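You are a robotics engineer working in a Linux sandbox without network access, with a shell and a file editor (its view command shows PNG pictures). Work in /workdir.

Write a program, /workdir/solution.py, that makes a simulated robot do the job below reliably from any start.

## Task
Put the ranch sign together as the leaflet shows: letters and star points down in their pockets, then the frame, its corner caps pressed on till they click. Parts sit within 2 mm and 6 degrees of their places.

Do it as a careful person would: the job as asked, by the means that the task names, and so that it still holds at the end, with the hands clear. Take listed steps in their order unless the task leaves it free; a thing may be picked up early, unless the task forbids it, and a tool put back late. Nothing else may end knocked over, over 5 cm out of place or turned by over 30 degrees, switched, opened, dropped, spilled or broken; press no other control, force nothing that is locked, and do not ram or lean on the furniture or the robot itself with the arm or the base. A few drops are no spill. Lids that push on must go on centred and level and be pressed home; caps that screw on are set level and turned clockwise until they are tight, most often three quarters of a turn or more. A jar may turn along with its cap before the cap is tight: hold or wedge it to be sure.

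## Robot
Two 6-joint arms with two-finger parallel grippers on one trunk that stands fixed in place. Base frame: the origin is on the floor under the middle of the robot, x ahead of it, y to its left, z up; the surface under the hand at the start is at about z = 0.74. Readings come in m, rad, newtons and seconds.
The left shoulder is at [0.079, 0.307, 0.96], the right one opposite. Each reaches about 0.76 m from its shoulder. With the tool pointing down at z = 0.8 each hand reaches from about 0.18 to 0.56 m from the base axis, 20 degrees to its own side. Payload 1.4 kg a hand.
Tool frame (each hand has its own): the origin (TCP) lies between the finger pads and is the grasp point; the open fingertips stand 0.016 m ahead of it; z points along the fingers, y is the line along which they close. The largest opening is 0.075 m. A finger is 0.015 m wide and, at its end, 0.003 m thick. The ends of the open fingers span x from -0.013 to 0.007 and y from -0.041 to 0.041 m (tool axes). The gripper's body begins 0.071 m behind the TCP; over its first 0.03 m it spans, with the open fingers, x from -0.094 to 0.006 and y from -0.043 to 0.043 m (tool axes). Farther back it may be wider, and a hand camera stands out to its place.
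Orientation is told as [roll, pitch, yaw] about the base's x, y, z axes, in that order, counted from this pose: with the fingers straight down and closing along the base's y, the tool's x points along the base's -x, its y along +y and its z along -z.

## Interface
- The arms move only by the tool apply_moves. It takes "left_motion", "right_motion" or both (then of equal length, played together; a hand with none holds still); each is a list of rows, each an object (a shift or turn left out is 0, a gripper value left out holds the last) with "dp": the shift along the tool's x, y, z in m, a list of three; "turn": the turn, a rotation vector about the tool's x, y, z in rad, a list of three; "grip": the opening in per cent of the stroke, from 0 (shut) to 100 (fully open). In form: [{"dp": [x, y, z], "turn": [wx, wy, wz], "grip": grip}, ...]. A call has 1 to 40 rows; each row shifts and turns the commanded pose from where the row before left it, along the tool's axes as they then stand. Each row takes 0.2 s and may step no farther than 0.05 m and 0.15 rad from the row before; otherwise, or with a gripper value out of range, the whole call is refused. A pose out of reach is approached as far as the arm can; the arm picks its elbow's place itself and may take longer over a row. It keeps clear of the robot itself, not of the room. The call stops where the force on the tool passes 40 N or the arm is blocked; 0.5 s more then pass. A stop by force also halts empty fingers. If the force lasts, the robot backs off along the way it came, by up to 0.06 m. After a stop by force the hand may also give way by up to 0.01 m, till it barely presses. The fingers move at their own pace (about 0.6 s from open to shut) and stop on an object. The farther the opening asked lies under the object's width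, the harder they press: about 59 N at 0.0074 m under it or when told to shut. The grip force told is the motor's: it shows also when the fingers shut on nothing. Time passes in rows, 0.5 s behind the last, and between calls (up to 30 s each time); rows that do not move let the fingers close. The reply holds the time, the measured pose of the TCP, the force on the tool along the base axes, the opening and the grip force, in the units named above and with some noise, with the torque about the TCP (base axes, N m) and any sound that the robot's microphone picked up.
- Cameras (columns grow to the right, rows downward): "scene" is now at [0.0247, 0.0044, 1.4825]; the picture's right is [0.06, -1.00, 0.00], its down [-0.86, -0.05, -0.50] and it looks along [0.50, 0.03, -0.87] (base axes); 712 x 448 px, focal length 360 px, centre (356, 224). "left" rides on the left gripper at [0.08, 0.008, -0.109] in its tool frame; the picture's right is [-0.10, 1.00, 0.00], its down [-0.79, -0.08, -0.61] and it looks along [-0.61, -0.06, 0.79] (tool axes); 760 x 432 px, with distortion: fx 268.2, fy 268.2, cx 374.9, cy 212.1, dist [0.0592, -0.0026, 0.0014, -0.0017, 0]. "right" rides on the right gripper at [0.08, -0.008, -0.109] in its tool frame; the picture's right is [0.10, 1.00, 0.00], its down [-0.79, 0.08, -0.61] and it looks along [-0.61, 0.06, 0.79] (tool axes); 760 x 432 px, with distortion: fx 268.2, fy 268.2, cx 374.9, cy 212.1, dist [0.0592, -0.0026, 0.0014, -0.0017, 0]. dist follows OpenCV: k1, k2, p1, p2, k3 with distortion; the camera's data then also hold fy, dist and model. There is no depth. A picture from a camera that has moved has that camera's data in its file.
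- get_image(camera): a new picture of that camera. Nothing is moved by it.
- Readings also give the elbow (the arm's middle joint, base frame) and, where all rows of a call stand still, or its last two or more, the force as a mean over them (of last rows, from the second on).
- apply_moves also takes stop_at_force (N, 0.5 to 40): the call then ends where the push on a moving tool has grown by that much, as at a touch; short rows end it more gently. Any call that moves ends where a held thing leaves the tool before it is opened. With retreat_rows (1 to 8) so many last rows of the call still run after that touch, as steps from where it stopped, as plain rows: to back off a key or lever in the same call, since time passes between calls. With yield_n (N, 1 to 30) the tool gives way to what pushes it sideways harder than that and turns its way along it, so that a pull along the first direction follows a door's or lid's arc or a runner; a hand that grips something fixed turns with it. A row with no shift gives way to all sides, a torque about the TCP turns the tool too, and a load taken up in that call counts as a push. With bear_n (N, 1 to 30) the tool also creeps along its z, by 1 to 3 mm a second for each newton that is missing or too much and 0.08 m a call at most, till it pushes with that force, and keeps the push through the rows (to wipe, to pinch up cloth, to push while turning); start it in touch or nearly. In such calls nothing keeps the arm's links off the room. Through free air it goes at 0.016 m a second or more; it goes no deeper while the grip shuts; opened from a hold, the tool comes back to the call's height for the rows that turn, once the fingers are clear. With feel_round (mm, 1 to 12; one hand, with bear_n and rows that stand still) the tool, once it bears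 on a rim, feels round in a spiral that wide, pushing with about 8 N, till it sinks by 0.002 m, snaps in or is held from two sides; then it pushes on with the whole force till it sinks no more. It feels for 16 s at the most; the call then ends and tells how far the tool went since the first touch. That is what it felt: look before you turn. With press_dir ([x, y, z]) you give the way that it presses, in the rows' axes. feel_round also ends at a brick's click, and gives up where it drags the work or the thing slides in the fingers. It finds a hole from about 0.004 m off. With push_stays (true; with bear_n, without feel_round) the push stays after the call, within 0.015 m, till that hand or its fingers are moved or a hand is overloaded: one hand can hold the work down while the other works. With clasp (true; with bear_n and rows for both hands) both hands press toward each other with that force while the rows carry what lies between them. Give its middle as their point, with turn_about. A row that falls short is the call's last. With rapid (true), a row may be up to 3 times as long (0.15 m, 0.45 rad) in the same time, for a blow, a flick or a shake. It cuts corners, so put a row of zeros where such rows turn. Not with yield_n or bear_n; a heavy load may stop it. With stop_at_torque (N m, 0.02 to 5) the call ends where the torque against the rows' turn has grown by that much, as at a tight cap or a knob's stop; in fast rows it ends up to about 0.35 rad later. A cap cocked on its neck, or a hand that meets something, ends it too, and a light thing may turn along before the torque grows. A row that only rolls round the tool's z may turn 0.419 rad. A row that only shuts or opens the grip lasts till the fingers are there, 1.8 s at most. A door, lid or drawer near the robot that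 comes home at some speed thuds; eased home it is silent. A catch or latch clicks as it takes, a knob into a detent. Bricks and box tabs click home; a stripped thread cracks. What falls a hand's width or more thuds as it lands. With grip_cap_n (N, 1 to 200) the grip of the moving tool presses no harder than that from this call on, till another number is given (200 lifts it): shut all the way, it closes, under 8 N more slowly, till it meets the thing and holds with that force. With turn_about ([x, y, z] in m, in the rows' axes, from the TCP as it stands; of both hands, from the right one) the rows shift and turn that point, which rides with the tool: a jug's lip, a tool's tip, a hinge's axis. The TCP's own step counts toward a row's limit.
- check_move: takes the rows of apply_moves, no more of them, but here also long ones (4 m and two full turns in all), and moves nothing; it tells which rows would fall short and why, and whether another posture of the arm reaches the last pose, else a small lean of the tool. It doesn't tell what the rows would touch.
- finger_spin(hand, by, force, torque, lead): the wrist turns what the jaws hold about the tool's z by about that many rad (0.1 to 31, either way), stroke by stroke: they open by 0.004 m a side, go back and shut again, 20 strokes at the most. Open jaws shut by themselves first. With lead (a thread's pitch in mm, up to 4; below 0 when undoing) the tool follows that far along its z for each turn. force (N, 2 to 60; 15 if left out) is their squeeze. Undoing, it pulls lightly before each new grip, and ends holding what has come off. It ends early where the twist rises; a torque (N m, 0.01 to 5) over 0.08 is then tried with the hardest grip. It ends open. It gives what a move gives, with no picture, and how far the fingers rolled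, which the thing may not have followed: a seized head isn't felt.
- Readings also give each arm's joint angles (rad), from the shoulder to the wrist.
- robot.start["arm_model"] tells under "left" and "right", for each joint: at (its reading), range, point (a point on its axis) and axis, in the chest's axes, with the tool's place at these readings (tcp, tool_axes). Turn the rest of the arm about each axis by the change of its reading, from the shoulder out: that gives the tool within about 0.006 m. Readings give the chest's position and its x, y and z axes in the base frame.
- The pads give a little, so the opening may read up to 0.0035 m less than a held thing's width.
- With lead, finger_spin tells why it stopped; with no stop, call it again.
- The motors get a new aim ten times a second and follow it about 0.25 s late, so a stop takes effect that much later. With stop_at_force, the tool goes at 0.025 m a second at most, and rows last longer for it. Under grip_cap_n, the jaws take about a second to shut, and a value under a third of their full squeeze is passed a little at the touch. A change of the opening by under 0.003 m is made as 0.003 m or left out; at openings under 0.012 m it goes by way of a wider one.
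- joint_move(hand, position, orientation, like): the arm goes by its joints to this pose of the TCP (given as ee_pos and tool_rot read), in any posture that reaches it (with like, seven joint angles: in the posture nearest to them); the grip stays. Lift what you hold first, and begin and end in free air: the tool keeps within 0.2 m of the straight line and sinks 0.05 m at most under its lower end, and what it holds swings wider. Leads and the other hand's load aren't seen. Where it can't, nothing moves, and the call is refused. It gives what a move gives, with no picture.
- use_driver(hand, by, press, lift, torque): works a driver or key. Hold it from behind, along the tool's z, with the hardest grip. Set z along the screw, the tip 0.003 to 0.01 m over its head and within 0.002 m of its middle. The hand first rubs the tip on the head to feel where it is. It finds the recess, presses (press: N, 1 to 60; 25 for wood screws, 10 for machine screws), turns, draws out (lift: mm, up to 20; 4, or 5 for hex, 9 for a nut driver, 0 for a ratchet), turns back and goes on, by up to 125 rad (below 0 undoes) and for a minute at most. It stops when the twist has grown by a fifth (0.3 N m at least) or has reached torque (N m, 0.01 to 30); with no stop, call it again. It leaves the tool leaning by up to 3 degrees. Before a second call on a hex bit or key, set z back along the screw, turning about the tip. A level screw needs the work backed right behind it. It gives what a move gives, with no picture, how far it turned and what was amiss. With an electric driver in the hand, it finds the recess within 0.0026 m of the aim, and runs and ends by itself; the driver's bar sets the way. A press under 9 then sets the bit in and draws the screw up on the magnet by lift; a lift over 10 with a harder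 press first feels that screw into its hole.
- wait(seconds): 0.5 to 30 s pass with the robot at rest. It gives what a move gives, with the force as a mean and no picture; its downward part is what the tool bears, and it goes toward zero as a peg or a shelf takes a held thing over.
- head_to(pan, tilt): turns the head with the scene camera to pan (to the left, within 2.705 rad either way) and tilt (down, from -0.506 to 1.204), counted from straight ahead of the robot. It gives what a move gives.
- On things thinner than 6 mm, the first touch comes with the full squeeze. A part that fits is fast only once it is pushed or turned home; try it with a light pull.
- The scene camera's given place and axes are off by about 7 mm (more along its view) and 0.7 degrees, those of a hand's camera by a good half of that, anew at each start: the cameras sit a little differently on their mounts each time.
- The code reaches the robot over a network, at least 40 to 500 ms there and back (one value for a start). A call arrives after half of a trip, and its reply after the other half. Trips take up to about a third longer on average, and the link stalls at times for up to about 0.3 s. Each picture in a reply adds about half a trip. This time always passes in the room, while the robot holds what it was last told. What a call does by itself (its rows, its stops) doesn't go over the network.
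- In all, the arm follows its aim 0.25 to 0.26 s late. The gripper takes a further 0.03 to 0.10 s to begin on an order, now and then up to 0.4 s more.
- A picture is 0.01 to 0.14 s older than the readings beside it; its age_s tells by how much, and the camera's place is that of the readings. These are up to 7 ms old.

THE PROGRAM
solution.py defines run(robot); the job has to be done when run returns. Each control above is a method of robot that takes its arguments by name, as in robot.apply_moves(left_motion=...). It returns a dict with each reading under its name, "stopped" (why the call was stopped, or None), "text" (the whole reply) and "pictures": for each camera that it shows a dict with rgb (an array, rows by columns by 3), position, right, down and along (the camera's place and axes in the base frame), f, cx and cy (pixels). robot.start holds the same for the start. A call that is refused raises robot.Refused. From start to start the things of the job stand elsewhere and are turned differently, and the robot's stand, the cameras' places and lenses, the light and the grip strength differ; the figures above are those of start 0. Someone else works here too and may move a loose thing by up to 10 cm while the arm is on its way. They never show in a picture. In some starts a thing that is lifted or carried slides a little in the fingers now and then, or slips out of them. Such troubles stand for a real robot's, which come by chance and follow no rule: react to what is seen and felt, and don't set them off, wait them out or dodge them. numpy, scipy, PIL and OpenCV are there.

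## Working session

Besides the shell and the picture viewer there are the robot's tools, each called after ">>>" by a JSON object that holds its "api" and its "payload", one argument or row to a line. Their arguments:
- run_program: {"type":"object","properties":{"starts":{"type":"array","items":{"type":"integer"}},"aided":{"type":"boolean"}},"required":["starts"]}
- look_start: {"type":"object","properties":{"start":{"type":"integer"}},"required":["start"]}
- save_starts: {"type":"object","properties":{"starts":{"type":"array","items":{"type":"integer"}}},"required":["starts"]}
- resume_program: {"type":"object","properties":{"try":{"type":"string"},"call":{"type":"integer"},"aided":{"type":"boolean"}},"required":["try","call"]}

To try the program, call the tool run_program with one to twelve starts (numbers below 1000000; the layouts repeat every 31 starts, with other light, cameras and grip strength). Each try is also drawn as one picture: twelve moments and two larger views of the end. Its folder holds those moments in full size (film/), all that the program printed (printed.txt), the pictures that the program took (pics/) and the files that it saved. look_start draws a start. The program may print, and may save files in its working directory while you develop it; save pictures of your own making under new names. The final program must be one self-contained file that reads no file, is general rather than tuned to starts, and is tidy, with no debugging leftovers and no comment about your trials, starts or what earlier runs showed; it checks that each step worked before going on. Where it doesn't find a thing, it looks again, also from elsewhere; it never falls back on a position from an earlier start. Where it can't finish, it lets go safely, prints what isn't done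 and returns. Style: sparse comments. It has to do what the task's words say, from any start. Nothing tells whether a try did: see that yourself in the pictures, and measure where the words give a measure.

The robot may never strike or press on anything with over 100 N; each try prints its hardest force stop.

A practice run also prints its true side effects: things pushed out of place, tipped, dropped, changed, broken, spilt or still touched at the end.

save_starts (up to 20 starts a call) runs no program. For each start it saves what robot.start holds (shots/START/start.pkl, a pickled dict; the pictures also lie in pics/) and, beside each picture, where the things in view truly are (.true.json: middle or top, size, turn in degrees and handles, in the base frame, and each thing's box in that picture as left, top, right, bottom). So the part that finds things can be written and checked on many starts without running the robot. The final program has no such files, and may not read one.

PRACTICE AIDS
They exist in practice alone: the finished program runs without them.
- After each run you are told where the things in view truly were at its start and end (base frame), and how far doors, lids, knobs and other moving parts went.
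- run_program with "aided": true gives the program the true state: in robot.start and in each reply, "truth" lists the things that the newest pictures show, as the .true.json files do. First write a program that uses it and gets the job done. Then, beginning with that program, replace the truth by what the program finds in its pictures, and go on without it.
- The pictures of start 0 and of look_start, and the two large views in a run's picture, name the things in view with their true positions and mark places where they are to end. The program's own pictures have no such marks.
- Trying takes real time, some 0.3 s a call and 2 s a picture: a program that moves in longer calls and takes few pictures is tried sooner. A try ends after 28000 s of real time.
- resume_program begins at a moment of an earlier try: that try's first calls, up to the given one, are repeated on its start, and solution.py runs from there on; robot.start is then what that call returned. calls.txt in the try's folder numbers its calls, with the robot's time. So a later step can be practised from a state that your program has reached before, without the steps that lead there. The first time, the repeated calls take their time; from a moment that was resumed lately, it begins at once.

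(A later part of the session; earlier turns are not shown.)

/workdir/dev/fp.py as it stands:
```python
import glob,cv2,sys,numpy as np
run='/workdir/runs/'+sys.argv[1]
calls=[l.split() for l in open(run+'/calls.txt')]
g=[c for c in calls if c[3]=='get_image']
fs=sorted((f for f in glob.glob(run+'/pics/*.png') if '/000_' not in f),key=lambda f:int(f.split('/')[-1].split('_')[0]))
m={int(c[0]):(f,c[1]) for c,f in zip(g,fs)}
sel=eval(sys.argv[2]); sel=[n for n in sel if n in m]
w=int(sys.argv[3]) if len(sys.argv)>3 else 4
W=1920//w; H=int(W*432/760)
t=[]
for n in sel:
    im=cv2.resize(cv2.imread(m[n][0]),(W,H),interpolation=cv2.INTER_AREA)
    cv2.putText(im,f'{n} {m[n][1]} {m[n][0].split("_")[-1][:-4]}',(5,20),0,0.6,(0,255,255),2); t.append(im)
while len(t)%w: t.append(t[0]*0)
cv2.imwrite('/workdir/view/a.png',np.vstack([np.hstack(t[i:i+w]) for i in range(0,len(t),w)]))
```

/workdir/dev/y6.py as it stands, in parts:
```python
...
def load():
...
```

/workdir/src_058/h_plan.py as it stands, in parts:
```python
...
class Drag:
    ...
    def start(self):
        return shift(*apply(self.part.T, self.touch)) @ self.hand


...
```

```bash
cd /workdir; cat src/c_parts.py; cat src/f_bench.py
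```

```text
# ---------------------------------------------------------------- the kit (mm; x right and y up on the sign)

TABLE_Z, FACE_Z = 0.74, 0.7575
POCKET, PIN_TOP = 4.4, 24.5
PINS = box(149, 103)
LETTERS = {
    "R": ([(-20, -26), (-9, -26), (-9, -6), (-2, -6), (7.5, -26), (20, -26), (10, -4.2), (18, 2), (18, 19),
           (11, 26), (-20, 26)], [[(-9, 4.6), (7.2, 4.6), (7.2, 15.8), (-9, 15.8)]]),
    "A": ([(-21, -26), (-9.7, -26), (-7, -16), (7, -16), (9.7, -26), (21, -26), (7, 26), (-7, 26)],
          [[(-4.7, -6.4), (4.7, -6.4), (0.8, 9), (-0.8, 9)]]),
    "N": ([(-20, -26), (-9, -26), (-9, 2), (-7, 2), (8, -26), (20, -26), (20, 26), (9, 26), (9, -2), (7, -2),
           (-8, 26), (-20, 26)], []),
    "C": ([(-20, -18), (-12, -26), (12, -26), (20, -18), (20, -8), (9, -8), (9, -15), (-9, -15), (-9, 15),
           (9, 15), (9, 8), (20, 8), (20, 18), (12, 26), (-12, 26), (-20, 18)], []),
    "H": ([(-20, -26), (-9, -26), (-9, -5.5), (9, -5.5), (9, -26), (20, -26), (20, 26), (9, 26), (9, 5.5),
           (-9, 5.5), (-9, 26), (-20, 26)], []),
}
KITE = np.array([(0, -23.25), (10.85, -8.1), (1.05, 23.5), (-1.05, 23.5), (-10.85, -8.1)])
KITE_POCKET = np.array([(0, -23.6), (11.13, -8.05), (0, 27.1), (-11.13, -8.05)])
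WOOD, WOOD_SIDE, BORE, IRON = (235, 175, 100), (130, 85, 40), (70, 40, 20), (50, 48, 46)


def grown(outline, by):
    P = np.array(outline, float)
    n = (np.roll(P, -1, 0) - P)[:, ::-1] * (1, -1)
    n /= np.linalg.norm(n, axis=1, keepdims=True)
    m = np.roll(n, 1, 0)
    return P + by * (n + m) / (1 + (n * m).sum(1, keepdims=True))


def letter_shape(name, foot):
    return Shape().prism(LETTERS[name][0], foot, 18, (235, 220, 185), (125, 95, 55), 0, LETTERS[name][1])


def star_shape(foot):
    s = Shape()
    low, high, apex = s.ring(KITE, foot), s.ring(KITE, 17.5), s.ring([(0, -8.2)], 22.8)[0]
    s.band(low, high, (120, 30, 25), 0)
    for k in range(len(KITE)):
        s.face([[high[k - 1], high[k], apex]], (190, 55, 45), 1)
    return s


def rail_shape(half, lap_on_top):
    s, holes = Shape(), [circle(4.4, x) for x in (11 - half, half - 11)]
    for z, layer in ((0, 0), (8, 2)):
        if (z > 0) == lap_on_top:
            s.prism(box(half, 11), z, z + 8, WOOD, WOOD_SIDE, layer, holes, None, BORE)
        else:
            s.prism(box(half - 22.3, 11), z, z + 8, WOOD, WOOD_SIDE, layer)
    return s


class Kind:
    """A sort of part. Its frame lies in the middle of its underside; period is its symmetry about z."""

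    def __init__(self, name, shape, outline, height, period, places=(), sunk=None, whole=None):
        self.name, self.shape, self.period, self.whole = name, shape.done(), period, whole or self
        self.sunk = sunk.done() if sunk else self.shape
        self.outline, self.height = np.array(outline, float) * MM, height * MM
        self.radius = np.linalg.norm(self.outline, axis=1).max()
        self.places = [flat(x * MM, y * MM, z * MM, yaw) for x, y, z, yaw in places]
        moments = cv2.moments(np.float32(outline))
        self.hub = np.array([moments["m10"], moments["m01"], 0]) / moments["m00"] * MM


def hull(points):
    return points[cv2.convexHull(np.float32(points), returnPoints=False)[:, 0]]


def tumbled(kind, down, onward, pinch, period=2 * np.pi, headings=(90, 270)):
    """The part lying with the side down underneath. Rolled over toward its -x, it gets to lie on the side onward."""
    z = -np.array(down) / norm(down)
    y = np.cross(onward, z) / norm(np.cross(onward, z))
    R, shape = np.array([np.cross(y, z), y, z]), Shape()
    V = kind.shape.V @ R.T
    origin = np.r_[(V.min(0) + V.max(0))[:2] / 2, V[:, 2].min()]
    shape.V, shape.faces = V - origin, list(kind.shape.faces)
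    shape.face([list(np.flatnonzero(kind.shape.V[:, 2] == 0)[::-1])], shape.faces[0][1], 0)
    lie = Kind(kind.name, shape, hull(shape.V[:, :2] / MM), shape.V[:, 2].max() / MM, period, whole=kind)
    lie.upright, lie.pinches = pose(R, -origin), [((R @ pinch - origin / MM)[1], heading) for heading in headings]
    return lie


def tumbled_rails(kind, half, lap_on_top):
    """The rail lying along y, on its side and on its back."""
    steps = np.array([(8, half - 22.3), (0, half - 22.3), (0, half), (-8, half)])
    side = Shape().prism(np.vstack([steps, steps[::-1] * (1, -1)]) * (-1 if lap_on_top else 1), 0, 22, WOOD, WOOD_SIDE)
    back = rail_shape(half, not lap_on_top)
    back.V = back.V @ rz(np.pi / 2).T
    lies = [Kind(kind.name, side, box(8, half), 22, 2 * np.pi, whole=kind),
            Kind(kind.name, back, box(11, half), 16, np.pi, whole=kind)]
    for lie in lies:
        lie.pinches = [(50 - half, 90), (half - 50, 270)]
    return lies


LETTER_KINDS = [Kind(name, letter_shape(name, 0), LETTERS[name][0], 18, 2 * np.pi / (1 + (name in "NH")),
                     [(51 * (k - 2), -53.62, -POCKET, 0)], letter_shape(name, POCKET))
                for k, name in enumerate(LETTERS)]
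STAR = Kind("star point", star_shape(0), KITE, 23, 2 * np.pi,
            [(-27.8 * np.sin(a), 30.3 + 27.8 * np.cos(a), -POCKET, a) for a in np.arange(5) * 72 * DEG],
            star_shape(POCKET))
SHORT = Kind("short rail", rail_shape(114, False), box(114, 11), 16, np.pi,
             [(x, 0, 0, np.pi / 2) for x in (149, -149)])
LONG = Kind("long rail", rail_shape(160, True), box(160, 11), 16, np.pi, [(0, y, 0, 0) for y in (103, -103)])
CAP = Kind("cap", Shape().lathe([(9.9, 0), (9.9, 11.7), (8.6, 13.7), (5.2, 15.5), (0.5, 16)], IRON, IRON),
           circle(10), 16, 0, [(x, y, 16, 0) for x, y in PINS])
KINDS = LETTER_KINDS + [STAR, SHORT, LONG, CAP]
RAILS = (SHORT, LONG)
ON_DOME = tumbled(CAP, (0, 0, 1), (1, 0, 0), (0, 0, 8), 0, (0, 180))
TUMBLED = [tumbled(CAP, (1, 0, 0), (0, 0, -1), (0, 0, 8)), ON_DOME]
TUMBLED += [tumbled(STAR, down, onward, (0, y, 20)) for s in (-1, 1) for down, onward, y in (
    ((0.955 * s, 0.296, 0), (0, 0, -1), -9), ((0.434 * s, 0.134, 0.891), (0.955 * s, 0.296, 0), -8.2),
    ((0.813 * s, -0.582, 0), (0, 0, -1), -6))]
TUMBLED += tumbled_rails(SHORT, 114, False) + tumbled_rails(LONG, 160, True)


def board_shape():
    pockets = [grown(LETTERS[k.name][0], 0.27) + k.places[0][:2, 3] / MM for k in LETTER_KINDS]
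    pockets += [KITE_POCKET @ T[:2, :2].T + T[:2, 3] / MM for T in STAR.places]
    s = Shape().prism(box(178.9, 132.8), -17.5, -8.4, (205, 150, 90), (120, 80, 40))
    s.face([s.ring(box(140, 95), -POCKET)], (160, 100, 55), 2)
    return s.prism(box(160, 114.2), -8.4, 0, (105, 72, 52), (40, 22, 12), 3, pockets, -POCKET).done()


def pin_shape(foot):
    return Shape().lathe([(4, foot), (4, PIN_TOP - 1), (3, PIN_TOP)], (130, 100, 55), (235, 195, 135)).done()


BOARD, PIN = board_shape(), {foot: pin_shape(foot) for foot in (0, 8, 16)}

# The left gripper's outlines as its camera sees them (tool axes, mm), each with the way it goes as the jaws open.
PALM = [(0, [(-0.1, -39.7, -70.7), (0.5, 42.9, -70.8), (-0.5, 42.9, -79.7), (-14.3, 52.2, -83.5),
             (-13.9, 53.2, -120), (-13.8, -47.8, -120), (-17.8, -47.1, -74.1), (2.4, -35.4, -75.6)]),
        (1, [(5.7, -35, -64.8), (7.9, -32.2, -64.5), (5.9, 23.9, -63.1), (4.1, 25.3, -69.1), (-23.5, 25.5, -69),
             (-18.2, -35.6, -70.2), (7.3, -34.9, -69.6)])]
FINGERS = [(-1, [(6, -0.2, 15.6), (6.2, -2.8, 15.5), (6.6, -7.4, -12.1), (6.9, -24.7, -54.2), (7, -24.6, -62.3),
                 (-44.3, -24.6, -62.4), (-46.7, 5.2, -62.5), (-52.3, -1.9, -40.8), (-17.5, -0.2, 1.6),
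                 (-4.5, 0, 15.5)]),
           (1, [(6.2, 0.1, 14.9), (-4.4, 0.1, 15.3), (-17.6, 0.1, 0.9), (-45.1, 1.9, -30.6), (-40.6, -2.4, -61.8),
                (4, 25.4, -69.2), (6.2, 23.7, -49.7), (6.7, 7.5, -12.2), (6.3, 2.7, 15.7)])]


def gripper_shape(outlines, sign, width):
    s = Shape()
    for way, line in outlines:
        P = (np.array(line) * MM + (0, way * width / 2, 0)) * (1, sign, 1)
        facing = np.cross(P, np.roll(P, -1, 0)).sum(0) @ (lens_place(sign)[:3, 3] - P.mean(0)) > 0
        s.face([s.points(P)[::1 if facing else -1]], (52, 50, 48), 0)
    return s.done()


def lens_place(sign):
    axes = [(-0.0979 * sign, 0.9952, 0), (-0.7862, -0.0774 * sign, -0.6131), (-0.6101, -0.06 * sign, 0.7901)]
    return tidy(pose(np.array(axes).T, (0.0803, 0.0079 * sign, -0.1088)))


# ---------------------------------------------------------------- what lies where


class Part:
    """A part is sure once a hand has seen or set it close by, and doubted while it may have tumbled."""

    def __init__(self, kind, T):
        self.kind, self.T, self.shown, self.place = kind, T, T, None
        self.sure, self.doubted = False, False

    @property
    def shape(self):
        return self.kind.shape if self.place is None else self.kind.sunk


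def alike(a, b):
    return a.kind.whole is b.kind.whole and norm((a.T - b.T)[:2, 3]) < 0.015


def twins(kind, T):
    """The poses in which the part looks the same."""
    return np.array([T @ pose(rz(a)) for a in np.arange(0, 2 * np.pi - 1e-6, kind.period or 10 * DEG)])


def holes(rail):
    return np.outer((-1, 1), (rail.outline[:, 0].max() - 0.011, 0, 0))


def outline_at(outline, T):
    return outline @ T[:2, :2].T + T[:2, 3]


class Block:
    """A convex obstacle with upright sides, under a level top and perhaps a slope (normal, offset)."""

    def __init__(self, corners, top, slope=None, give=0.0):
        P = self.corners = hull(np.array(corners, float))
        n = (np.roll(P, -1, 0) - P)[:, ::-1] * (1, -1)
        self.normals = n / np.linalg.norm(n, axis=1, keepdims=True)
        self.offsets, self.top, self.slope = (self.normals * P).sum(1) - give, top, slope

    def beside(self, X):
        return (X[..., :2] @ self.normals.T - self.offsets).max(-1)

    def gap(self, X):
        gap = np.maximum(self.beside(X), X[..., 2] - self.top)
        return gap if self.slope is None else np.maximum(gap, X @ self.slope[0] - self.slope[1])


def level(T, z=None):
    return flat(T[0, 3], T[1, 3], T[2, 3] if z is None else z, yaw_of(T))


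class Bench:
    """The board and the parts, in a frame that the board defines and that is close to the base frame."""

    def __init__(self, board):
        self.board, self.parts, self.others, self.leaflet, self.ruled_out = board, [], [], None, []

    def goal(self, kind, place):
        return self.board @ kind.places[place]

    def placed(self, kind):
        return {p.place: p for p in self.parts if p.kind is kind and p.place is not None}

    def loose(self, kinds=KINDS):
        return [p for p in self.parts if p.kind.whole in kinds and p.place is None]

    def open_places(self, kind):
        return [k for k in range(len(kind.places)) if k not in self.placed(kind)]

    def lacking(self, kinds):
        return [kind for kind in kinds for _ in self.open_places(kind)]

    def pinned(self, part, slack=0.0):
        """For a rail that hangs on a pin, close to an open place: that place and the rail's pose in it."""
        for place in self.open_places(part.kind) if part.kind in RAILS else ():
            for T in twins(part.kind, self.goal(part.kind, place)):
                off = np.linalg.norm((apply(part.T, holes(part.kind)) - apply(T, holes(part.kind)))[:, :2], axis=1)
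                if off.min() < 0.007 + slack and off.max() < 0.018 + slack:
                    return place, T

    def floor(self, xy):
        u, v = np.abs(apply(inv(self.board), (xy[0], xy[1], 0))[:2])
        tops = [p.T[2, 3] + p.kind.height for p in self.parts if p.place is not None and p.kind in RAILS
                and (np.abs(apply(inv(p.T), (xy[0], xy[1], 0))[:2]) < p.kind.outline.max(0)).all()]
        return max(tops + [FACE_Z if u < 0.160 and v < 0.114 else TABLE_Z])

    def blocks(self, without=None):
        B = self.board
        blocks = [Block(outline_at(box(179, 133) * MM, B), FACE_Z - 0.008),
                  Block(outline_at(box(160, 114) * MM, B), FACE_Z - 0.001),
                  Block(box(0.165, 0.43), 0.895),
                  Block(outline_at(box(0.1, 1) + (0.76, 0), B), 2.0)]
        blocks += [Block(outline_at(circle(4, x, y, 8) * MM, B), FACE_Z + PIN_TOP * MM) for x, y in PINS]
        blocks += [Block(outline_at(p.kind.outline, p.T), p.T[2, 3] + min(p.kind.height, 0.018),
                         give=0.002 * (p.place is not None)) for p in self.parts if p is not without]
        return blocks + self.others + [self.leaflet] * bool(self.leaflet)

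    def scenery(self, camera, without=None):
        """Shapes in painting order as (shape, pose in the camera's frame, part); True stands for the board."""
        eye, back = camera[:3, 3], inv(camera)
        rank = {SHORT: 1, LONG: 2, CAP: 4}
        rows = [(-1, 0, BOARD, self.board, True)]
        rows += [(4 * (p.T[2, 3] > FACE_Z + 0.003) if p.place is None else rank.get(p.kind, 0),
                  -norm(p.T[:3, 3] - eye), p.shape, p.T, p) for p in self.parts if p is not without]
        for x, y in PINS:
            foot = 16 if int(y < 0) in self.placed(LONG) else 8 if int(x < 0) in self.placed(SHORT) else 0
            rows.append((3, 0, PIN[foot], self.board @ shift(x * MM, y * MM), True))
        return [(shape, back @ T, owner) for _, _, shape, T, owner in sorted(rows, key=lambda r: r[:2])]


class Sight:
    """A picture of a hand's camera, with all that is expected in it."""

    def __init__(self, bench, arm):
        self.bench, self.arm, self.body = bench, arm, arm.body
        self.view = arm.picture()
        self.hand = [gripper_shape(outlines, arm.sign, arm.width) for outlines in (FINGERS, PALM)]
        keep_sight(self)  #DEV

    def expected(self, camera):
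        arm, hand = self.arm, inv(self.body.mount())
        rows = self.bench.scenery(camera, arm.held) + [(self.hand[0], hand, arm)]
        if arm.held:
            rows.append((arm.held.shape, hand @ arm.grasp, arm.held))
        return [r for r in rows + [(self.hand[1], hand, arm)]
                if r[2] is arm or self.view.inside(self.view.project(apply(r[1], r[0].V)), -150).any()]

    def fit(self, owners, frame, cov, reaches, gap=2.0, camera=None):
        rows = self.expected(self.body.camera() if camera is None else camera)
        moving = [k for k, r in enumerate(rows) if any(r[2] is o for o in owners)]
        if not moving:
            return Fit(frame)
        return self.view.fit([r[:2] for r in rows], moving, frame, cov, reaches, gap)

    def own_hand(self):
        """Learns where the lens sits from the gripper's outline."""
        body, hand = self.body, inv(self.body.mount())
        fit = self.view.fit([(shape, hand) for shape in self.hand], [0, 1], np.eye(4),
                            spread(2.5, 2.5, 4, 0.3, 0.3, 0.3), (24, 10, 3, 2))
        if fit.share > 0.5:
            seen = body.mount()
            noise = fit.cov + np.diag(spread(0.2, 0.2, 0.4, 0.06, 0.06, 0.06) ** 2)
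            body.learn(lambda z: inv(body.mount(z)) @ seen, fit.T, noise)
        return fit.share > 0.5

    def board(self, tries=2):
        """Finds the board and learns from it where the arm is."""
        body, board = self.body, self.bench.board

        def seen(z):
            return inv(body.camera(z)) @ board

        cov = 2 * body.doubt(seen) + np.diag(spread(0.5, 0.5, 0.5, 0.1, 0.1, 0.1) ** 2)
        root, rng, best = np.linalg.cholesky(cov), np.random.default_rng(1), Fit(None)
        owners = [True] + [p for p in self.bench.parts if p.place is not None]
        unsure = np.sqrt(np.trace(cov[:3, :3])) > 0.008
        for k in range(tries):
            frame = seen(body.z) @ to_pose(0.6 * (k > 0) * root @ rng.standard_normal(6))
            reaches = (40, 20, 8, 3, 2) if unsure else (20, 8, 3, 2) if k else (8, 3, 2)
            fit = self.fit(owners, frame, cov * (1 + 3 * (k > 0)), reaches, 4.0, board @ inv(frame))
            if fit.share > best.share and fit.count > 80:
                best = fit
            if best.share > 0.55:
                break
        before = body.hand(body.q)  #DEV
        found = best.share > 0.42 or best.share > 0.33 and best.count > 450
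        if found:
            body.learn(seen, best.T, 2 * best.cov)
        note('b%.2f/%d' % (best.share, best.count), *(('d%.1f' % (1e3 * norm((body.hand(body.q) - before)[:3, 3])),) if best.count else ()), end=' ')  #DEV
        return found

    def lying(self, part):
        """Finds the marked part, and learns where it lies."""
        body = self.body

        def seen(z):
            return inv(body.camera(z)) @ body.marked(z)

        frame, fits = seen(body.z), []
        cov = 2 * body.doubt(seen) + np.diag(spread(0.7, 0.7, 0.7, 0.3, 0.3, 0.5 * bool(part.kind.period) + 0.01) ** 2)
        loose = 2 * np.sqrt(cov[:2, :2].trace() / 2 + cov[5, 5] * part.kind.radius ** 2 / 4)
        reach = int(np.clip(loose * self.view.f / max(frame[2, 3], 0.1), 8, 36))
        for k in (0, -1, 1, -2, 2) if part.kind in RAILS else (0,):
            slide = shift(k * np.sqrt(cov[0, 0]))
            part.T = body.marked() @ slide
            fits.append(self.fit([part], frame @ slide, cov, (reach, 8, 3, 2)[int(reach < 12):]))
        fit, part.T = max(fits, key=lambda fit: fit.merit), body.marked()
        found = fit.merit > 0.47 if part.kind in RAILS else fit.share > 0.4
        if found:
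            ray = inv(frame)[:3, 3]
            noise = 2 * fit.cov + np.diag(spread(0.3, 0.3, 0.3, 2, 2, 0.5) ** 2)
            noise[:3, :3] += np.outer(ray, ray) * 0.025 ** 2
            body.learn(seen, fit.T, noise)
        note('p%.2f/%d' % (fit.share, fit.count), mmdeg(inv(part.T) @ body.marked())[[0, 1, 5]], end=' ')  #DEV
        part.T = body.marked()
        return found

    def bore(self, T):
        """For a cap at T: 1 if its dark bore shows, -1 if it ought to but doesn't, 0 if it faces away."""
        if T[:3, 2] @ T[:3, 3] < 0.3 * norm(T[:3, 3]):
            return 0
        rings = apply(T, np.insert([circle(2), circle(7.2)], 2, 0, 2) * MM)
        inner, outer = self.view.read(self.view.project(rings), self.view.rgb).sum(-1)
        return 1 if np.percentile(inner, 30) < 0.4 * np.percentile(outer, 30) else -1

    def hanging(self, part):
        """For a rail close to an open place: how well it shows with one end on its pin, and in what pose."""
        camera, start, near, found = self.body.camera(), part.T, self.bench.pinned(part, 0.04), [(0, None)]
        for hole, pitch in product(holes(part.kind), (0, 3, 6)) if near else ():
            pivot = near[1] @ pose(ry(np.sign(hole[0]) * pitch * DEG), hole)
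            part.T = pivot @ shift(*-hole)
            fit = self.fit([part], inv(camera) @ pivot, spread(0.5, 0.5, 2, 1, 1.5, 1.5), (20, 8, 3, 2))
            found.append((fit.merit, camera @ fit.T @ shift(*-hole)))
        part.T = start
        return max(found, key=lambda row: row[0])

    def recognise(self, part):
        """Tries each way that the part may lie or lean, and takes on the one that shows best."""
        camera, whole, floor = self.body.camera(), part.kind.whole, self.bench.floor(part.T[:2, 3])
        merit, hung = self.hanging(part)
        rail, upright, start = whole in RAILS, part.kind is whole, level(part.T, floor)
        step, turn = (np.pi, 2) if rail else (30 * DEG, 12)

        def attempt(kind, T, lift, tilt):
            part.kind, part.T = kind, T
            tilts = np.roll((tilt, tilt / (1 + 3 * rail)), int(kind is not whole))
            sigma = spread(5, 5, lift, *tilts, turn if kind.period else 0.01)
            fit = self.fit([part], inv(camera) @ T, sigma, (20, 8, 3, 2))
            score = fit.merit + (0.04 if kind is whole else -0.06) if rail else fit.share * fit.count / (fit.count + 15)
            if whole is CAP and kind is not CAP:
                score += 0.2 * self.bore(fit.T @ kind.upright)
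            return score, kind, camera @ fit.T

        lies = [whole] + [kind for kind in TUMBLED if kind.whole is whole]
        tries = [attempt(kind, start @ pose(rz(yaw + np.pi / 2 * (rail and (kind is whole) != upright))), 2, 1.5)
                 for kind in lies for yaw in np.arange(0, kind.period or 1e-6, step)]
        tries.sort(key=lambda row: -row[0])
        score, kind, T = tries[0]
        T = level(T, floor)
        note('r', [(round(s, 2), ([whole] + TUMBLED).index(k)) for s, k, _ in tries[:4]], end=' ')  #DEV
        if score < 0.66 or rail and kind is not whole:
            leaning = max((attempt(k, shift(z=up) @ U, 5, 12) for _, k, U in tries[:4] if k is whole or not rail
                           for up in (0, 0.008)), key=lambda row: row[0])
            note('lean %.2f' % leaning[0], round(tilt_of(leaning[2]) / DEG), end=' ')  #DEV
            if leaning[0] > score + 0.08 * (kind is whole or not rail):
                score, kind, T = leaning
        if merit: note('hung %.2f' % merit, end=' ')  #DEV
        if merit > max(score - (0.3 if part.sure else 0.1), 0.42):
            score, kind, T = merit, whole, hung
        part.kind, part.T = kind, T
        return score > 0.42

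    def in_hand(self):
        """Finds the held part between the pads, where it was taken or where it has slid to."""
        arm, mount = self.arm, self.body.mount()

        def attempt(slide, turn, sigma, *reaches):
            arm.grasp = pose(ry(turn * DEG), slide * np.cross((0, 1, 0), arm.taken[:3, 2])) @ arm.taken
            return self.fit([arm.held], inv(mount) @ arm.grasp, carried(sigma, arm.grasp), (*reaches, 8, 3, 2))

        def moved(fit):
            return norm(to_vec(mount @ fit.T @ inv(arm.taken)) / spread(4, 4, 4, 8, 8, 8))

        def lead(other):
            likely = arm.held.kind in RAILS and moved(other) < moved(fit) + 0.5
            return other.merit - fit.merit - (0.02 if likely else 0.08)

        fit = attempt(0, 0, spread(1.5, 0.5, 1.5, 0.7, 2, 1))
        note('h%.2f' % fit.share, end='')  #DEV
        if fit.count and fit.share < 0.7:
            others = [attempt(0, turn, spread(5, 1, 5, 2, 8, 3), 24) for turn in (-12, 0, 12)]
            others += [attempt(slide * MM, 0, spread(4, 0.5, 1.5, 0.7, 2, 1), 16) for slide in (-12, -5, 5, 12)]
            other = max(others, key=lead)
            note('|%.2f' % other.share, end='')  #DEV
            if lead(other) > 0 and other.share > 0.3:
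                fit = other
                note(' SLID', mmdeg(mount @ fit.T @ inv(arm.taken)), end=' ')  #DEV
                arm.taken = mount @ fit.T
        note('', mmdeg(mount @ fit.T @ inv(arm.taken)), end=' ')  #DEV
        arm.grasp = mount @ fit.T if fit.share > 0.25 else arm.taken

    def rise(self, part):
        """How far the part's highest corner stands above its place, and the pose in which it shows."""
        kind, camera, home, place = part.kind, self.body.camera(), part.T, part.place

        def height(fit):
            return apply(inv(home) @ camera @ fit.T, np.insert(kind.outline, 2, 0, 1))[:, 2].max()

        tilts = np.minimum(0.003 / np.abs(kind.outline).max(0)[::-1], 0.07)
        fit = self.fit([part], inv(camera) @ home, np.r_[0.0004, 0.0004, 0.003, tilts, 0.0004 / kind.radius], (8, 3, 2))
        bar = fit.merit + 0.1
        for up, pitch in ((8, 0), (17, 0), (8, 3), (8, -3)) if kind in RAILS else ():
            part.T, part.place = home @ pose(ry(pitch * DEG), (0, 0, up * MM)), None
            perched = self.fit([part], inv(camera) @ part.T, spread(5, 3, 3, 2, 1, 1.5), (20, 8, 3, 2))
            if perched.merit > bar and height(perched) > 0.006 and tilt_of(camera @ perched.T) < 0.12:
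                fit, bar = perched, perched.merit
        part.T, part.place = home, place
        note('s%.2f/%d rise %.1f' % (fit.share, fit.count, height(fit) * 1e3), end=' ')  #DEV
        return (height(fit), camera @ fit.T) if fit.share > (0.35 if kind in RAILS else 0.52) else (np.inf, home)
```

```bash
cd /workdir; ls shots | wc -l; python - <<'E'
import json,cv2,glob,numpy as np
t=[]
for s in sorted(glob.glob('shots/*'),key=lambda s:int(s.split('/')[-1]))[-24:]:
    try: d=json.load(open(s+'/pics/000_scene.true.json'))
    except: continue
    L=d if isinstance(d,list) else d.get('things',d)
    a=[x for x in L if x['name']=='wooden a letter']
    if not a: continue
    a=a[0]; im=cv2.imread(s+'/pics/000_scene.png'); b=a['box']; cx,cy=(b[0]+b[2])//2,(b[1]+b[3])//2
    c=cv2.resize(cv2.copyMakeBorder(im,30,30,30,30,0)[cy+8:cy+52,cx+8:cx+52],(220,220),interpolation=cv2.INTER_CUBIC)
    cv2.putText(c,f"{s.split('/')[-1]} y{a['yaw']} t{a['tilt']}",(3,16),0,0.55,(0,255,255),2); t.append(c)
while len(t)%8: t.append(t[0]*0)
cv2.imwrite('view/c.png',np.vstack([np.hstack(t[i:i+8]) for i in range(0,len(t),8)]))
E
python dev/fp.py 060_start250 'range(26,48)' 3
```

```text
33
```

View /workdir/view/c.png

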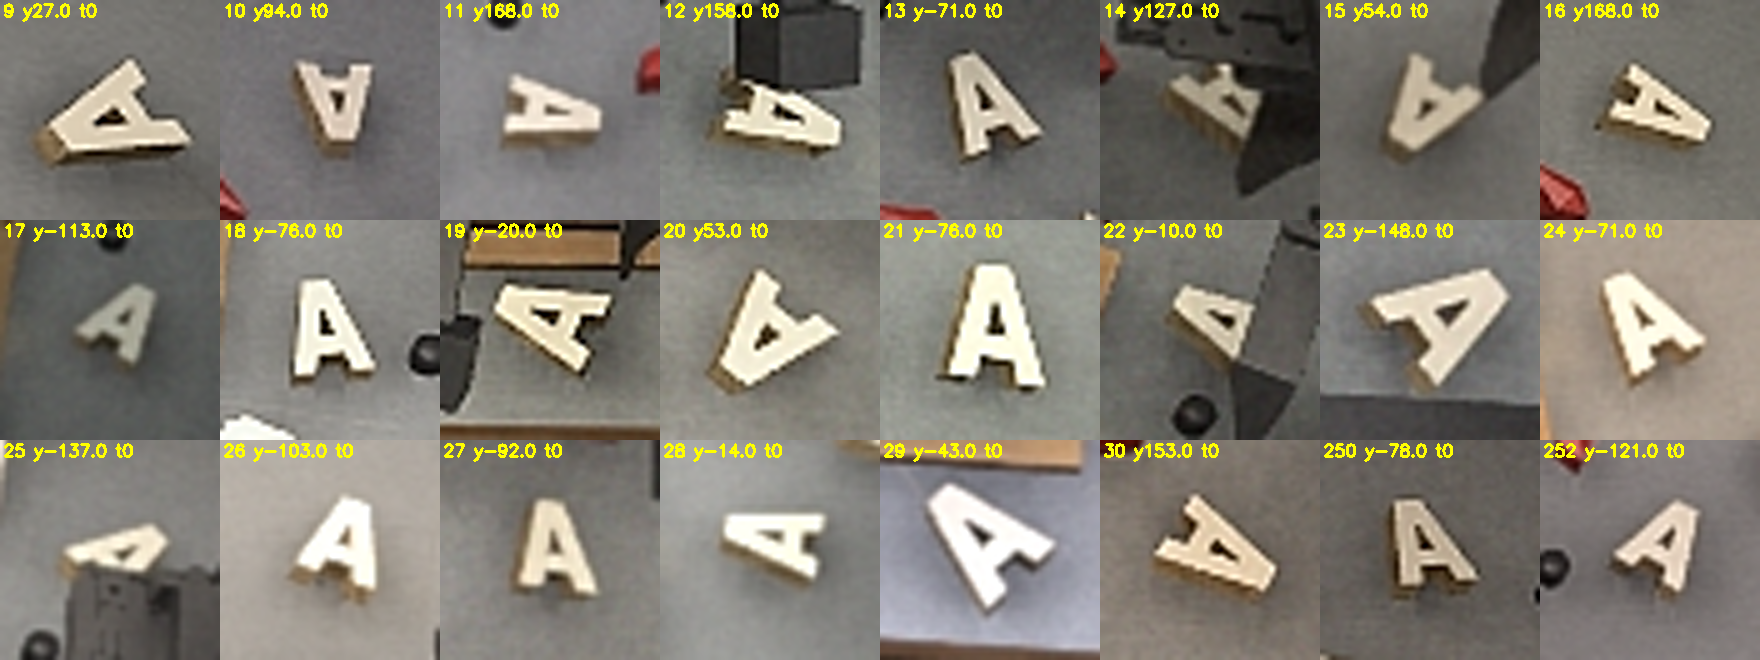

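View /workdir/view/a.png

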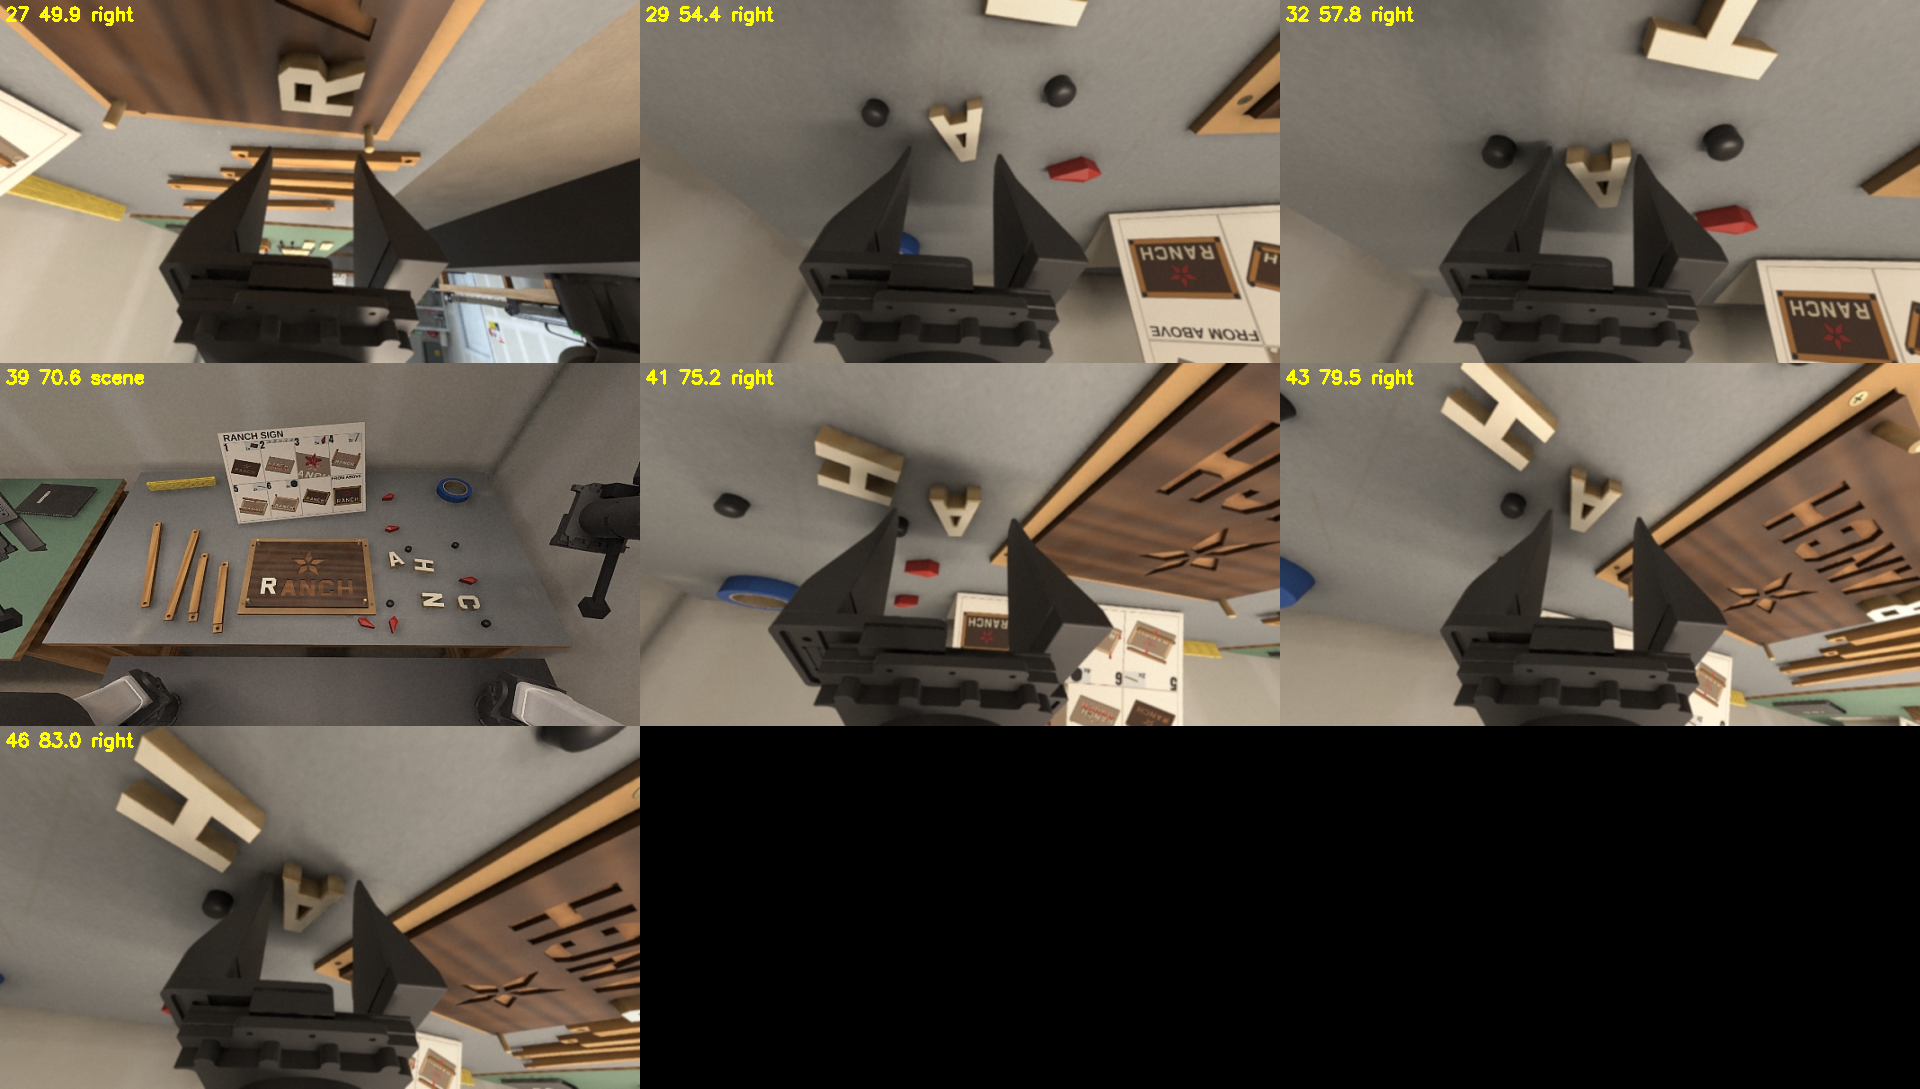

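```bash
cd /workdir; cat > solution.py <<'E'
def run(robot):
    print({k: v for k, v in robot.start.items() if k.startswith("left")})
    robot.get_image(camera="scene")
    robot.get_image(camera="left")
E
```

```text
(no output)
```

>>> {"api": "resume_program", "payload": {
  "try": "060_start252",
  "call": 72
}}

```text
start 252: the program ran to its end; ended at 160 s after 2 calls; force stops 0; side effects: none; picture: runs/062_start252/film.png
truly, at the start (base frame, m): wooden r letter middle [0.269, -0.348, 0.749], turned 151.0 degrees; wooden a letter middle [0.413, -0.239, 0.749], turned -121.0 degrees; wooden n letter middle [0.472, -0.329, 0.749], turned -98.0 degrees; wooden c letter middle [0.215, 0.017, 0.749], turned -126.0 degrees; wooden h letter middle [0.264, -0.436, 0.749], turned 36.0 degrees; star point middle [0.231, -0.191, 0.751], turned 19.0 degrees; star point middle [0.599, -0.331, 0.751], turned 28.0 degrees; star point middle [0.299, -0.186, 0.751], turned 167.0 degrees; star point middle [0.371, -0.371, 0.751], turned 23.0 degrees; star point middle [0.486, -0.189, 0.751], turned -79.0 degrees; short frame rail middle [0.315, 0.286, 0.748], turned 6.0 degrees; long frame rail middle [0.389, 0.387, 0.748], turned 1.0 degrees; short frame rail middle [0.396, 0.538, 0.748], turned -171.0 degrees; long frame rail middle [0.37, 0.443, 0.748], turned -3.0 degrees; corner cap middle [0.397, -0.174, 0.748], turned -173.0 degrees; corner cap middle [0.298, -0.269, 0.748], turned 117.0 degrees
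truly, at the end (base frame, m): wooden r letter middle [0.331, 0.151, 0.762], turned -90.0 degrees; wooden a letter middle [0.331, 0.1, 0.762], turned -90.0 degrees; wooden n letter middle [0.331, 0.049, 0.762], turned -90.0 degrees; wooden c letter middle [0.206, -0.012, 0.749], turned -130.0 degrees; wooden h letter middle [0.264, -0.436, 0.749], turned 36.0 degrees; star point middle [0.231, -0.191, 0.751], turned 19.0 degrees; star point middle [0.599, -0.331, 0.751], turned 28.0 degrees; star point middle [0.299, -0.186, 0.751], turned 167.0 degrees; star point middle [0.371, -0.371, 0.751], turned 23.0 degrees; star point middle [0.486, -0.189, 0.751], turned -79.0 degrees; short frame rail middle [0.315, 0.286, 0.748], turned 6.0 degrees; long frame rail middle [0.389, 0.387, 0.748], turned 1.0 degrees; long frame rail middle [0.37, 0.443, 0.748], turned -3.0 degrees; corner cap middle [0.397, -0.174, 0.748], turned -173.0 degrees; corner cap middle [0.298, -0.269, 0.748], turned 117.0 degrees; corner cap middle [0.238, -0.287, 0.748], turned -170.0 degrees
{'left_ee_pos': [0.2556, 0.0909, 0.7943], 'left_tool_rot': [-0.009, -0.972, -1.972], 'left_contact_force': [-0.5, 0.3, 0.6], 'left_wrist_torque': [0.05, 0.07, 0.01], 'left_gripper_width': 0.075, 'left_grip_force': 0.2, 'left_joint angles': [0.415, 0.382, 0.0, 2.389, 0.367, 0.599, -1.56], 'left_elbow': [0.1681, 0.2521, 1.205], "left joints allow a turn about the tool's z of": [0.349, -3.84]}
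```

```bash
cd /workdir; cp final_058.py solution.py; ls runs | tail -2; ls runs/061*/pics
```

```text
060_start254
062_start252ls: cannot access 'runs/061*/pics': No such file or directory
```

```bash
cd /workdir; ls runs/062_start252/pics; cat dev/common.py | head -60; python - <<'E'
import cv2,glob,numpy as np
f=sorted(glob.glob('runs/062_start252/pics/*scene.png'))[-1]
im=cv2.imread(f); c=cv2.resize(im[150:400,150:450],None,fx=4,fy=4,interpolation=cv2.INTER_CUBIC)
cv2.imwrite('view/c.png',c)
E
```

```text
092_scene.json
092_scene.png
093_left.json
093_left.png
import os
os.environ['OMP_NUM_THREADS']=os.environ['OPENBLAS_NUM_THREADS']='1'
import glob,pickle,time,json,sys
def note(*a,**k): pass
def keep_sight(s): pass
def keep_rest(*a): pass
def mmdeg(T): return (to_vec(T)/spread(1,1,1,1,1,1)).round(1)
for _f in sorted(glob.glob('/workdir/src/*.py')): exec(compile(open(_f).read(),_f,'exec'))
np.set_printoptions(suppress=True,precision=4,linewidth=200)
def save(n,im): cv2.imwrite('/workdir/view/'+n+'.png',np.ascontiguousarray(np.clip(im,0,255).astype('u1')[...,::-1]) if im.ndim==3 else im)
def pics(run):
    L=pickle.load(open(f'/workdir/runs/{run}/log.pkl','rb')); out={}
    for i,l in enumerate(L):
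        if l['name']=='get_image':
            c=l['args']['camera']; p=dict(l['reply']['pictures'][c]); p.update(cam=c,tag=l.get('tag'),state=l['state'],cmd=l.get('cmd')); out[i]=p
    return out
def overlay(v,items,scale=2,roi=None,col=(0,255,255)):
    ids,_,_=v.paint(items)
    x0,y0,x1,y1=roi or (0,0,v.w,v.h)
    U,V=np.meshgrid((np.arange(int((x1-x0)*scale))+.5)/scale-.5+x0,(np.arange(int((y1-y0)*scale))+.5)/scale-.5+y0)
    im=v.read(np.stack([U,V],-1),v.rgb)
    k=ids[np.round((V+.5)*FINE-.5).astype(int).clip(0,ids.shape[0]-1),np.round((U+.5)*FINE-.5).astype(int).clip(0,ids.shape[1]-1)]
    e=(k!=np.roll(k,1,0))|(k!=np.roll(k,1,1)); e&=((np.arange(e.shape[0])[:,None]//2+np.arange(e.shape[1])//2)%2==0)
    im[e]=col; return im
def montage(t,n):
    t=list(t)
    while len(t)%n: t.append(t[0]*0)
    return np.vstack([np.hstack(t[j:j+n]) for j in range(0,len(t),n)])
def label(im,s): return cv2.putText(np.ascontiguousarray(np.clip(im,0,255).astype('u1')),str(s),(4,16),0,.5,(255,255,0),1)
_COL=[(230,25,75),(60,180,75),(0,130,200),(245,130,48),(145,30,180),(70,200,200),(240,50,230),(128,128,0),(0,0,0),(128,0,0),(0,0,128),(128,128,128)]
def plot(sets,title='',xl=None,yl=None,size=(430,330),line=False):
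    im=np.full((size[1],size[0],3),255,'u1'); X=np.concatenate([np.ravel(s[0]) for s in sets]); Y=np.concatenate([np.ravel(s[1]) for s in sets])
    xl=xl or (X.min(),X.max()+1e-9); yl=yl or (Y.min(),Y.max()+1e-9)
    f=lambda x,y:(int(30+(x-xl[0])/(xl[1]-xl[0])*(size[0]-40)),int(size[1]-18-(y-yl[0])/(yl[1]-yl[0])*(size[1]-38)))
    def ticks(a,b):
        st=10**np.floor(np.log10((b-a)/3)); st*=[k for k in (1,2,5,10) if (b-a)/(st*k)<9][0]; return np.arange(np.ceil(a/st),b/st+1e-9)*st
    for x in ticks(*xl): cv2.line(im,f(x,yl[0]),f(x,yl[1]),(220,220,220)); cv2.putText(im,'%g'%round(x,6),(f(x,0)[0]-8,size[1]-4),0,.35,(0,0,0))
    for y in ticks(*yl): cv2.line(im,f(xl[0],y),f(xl[1],y),(220,220,220)); cv2.putText(im,'%g'%round(y,6),(1,f(0,y)[1]+3),0,.35,(0,0,0))
    for k,s in enumerate(sets):
        P=[f(x,y) for x,y in zip(s[0],s[1])]
        for p in P: cv2.circle(im,p,2,_COL[k%12],-1)
        if line: cv2.polylines(im,[np.array(P)],False,_COL[k%12])
    cv2.putText(im,title,(34,13),0,.45,(0,0,0)); return im
```

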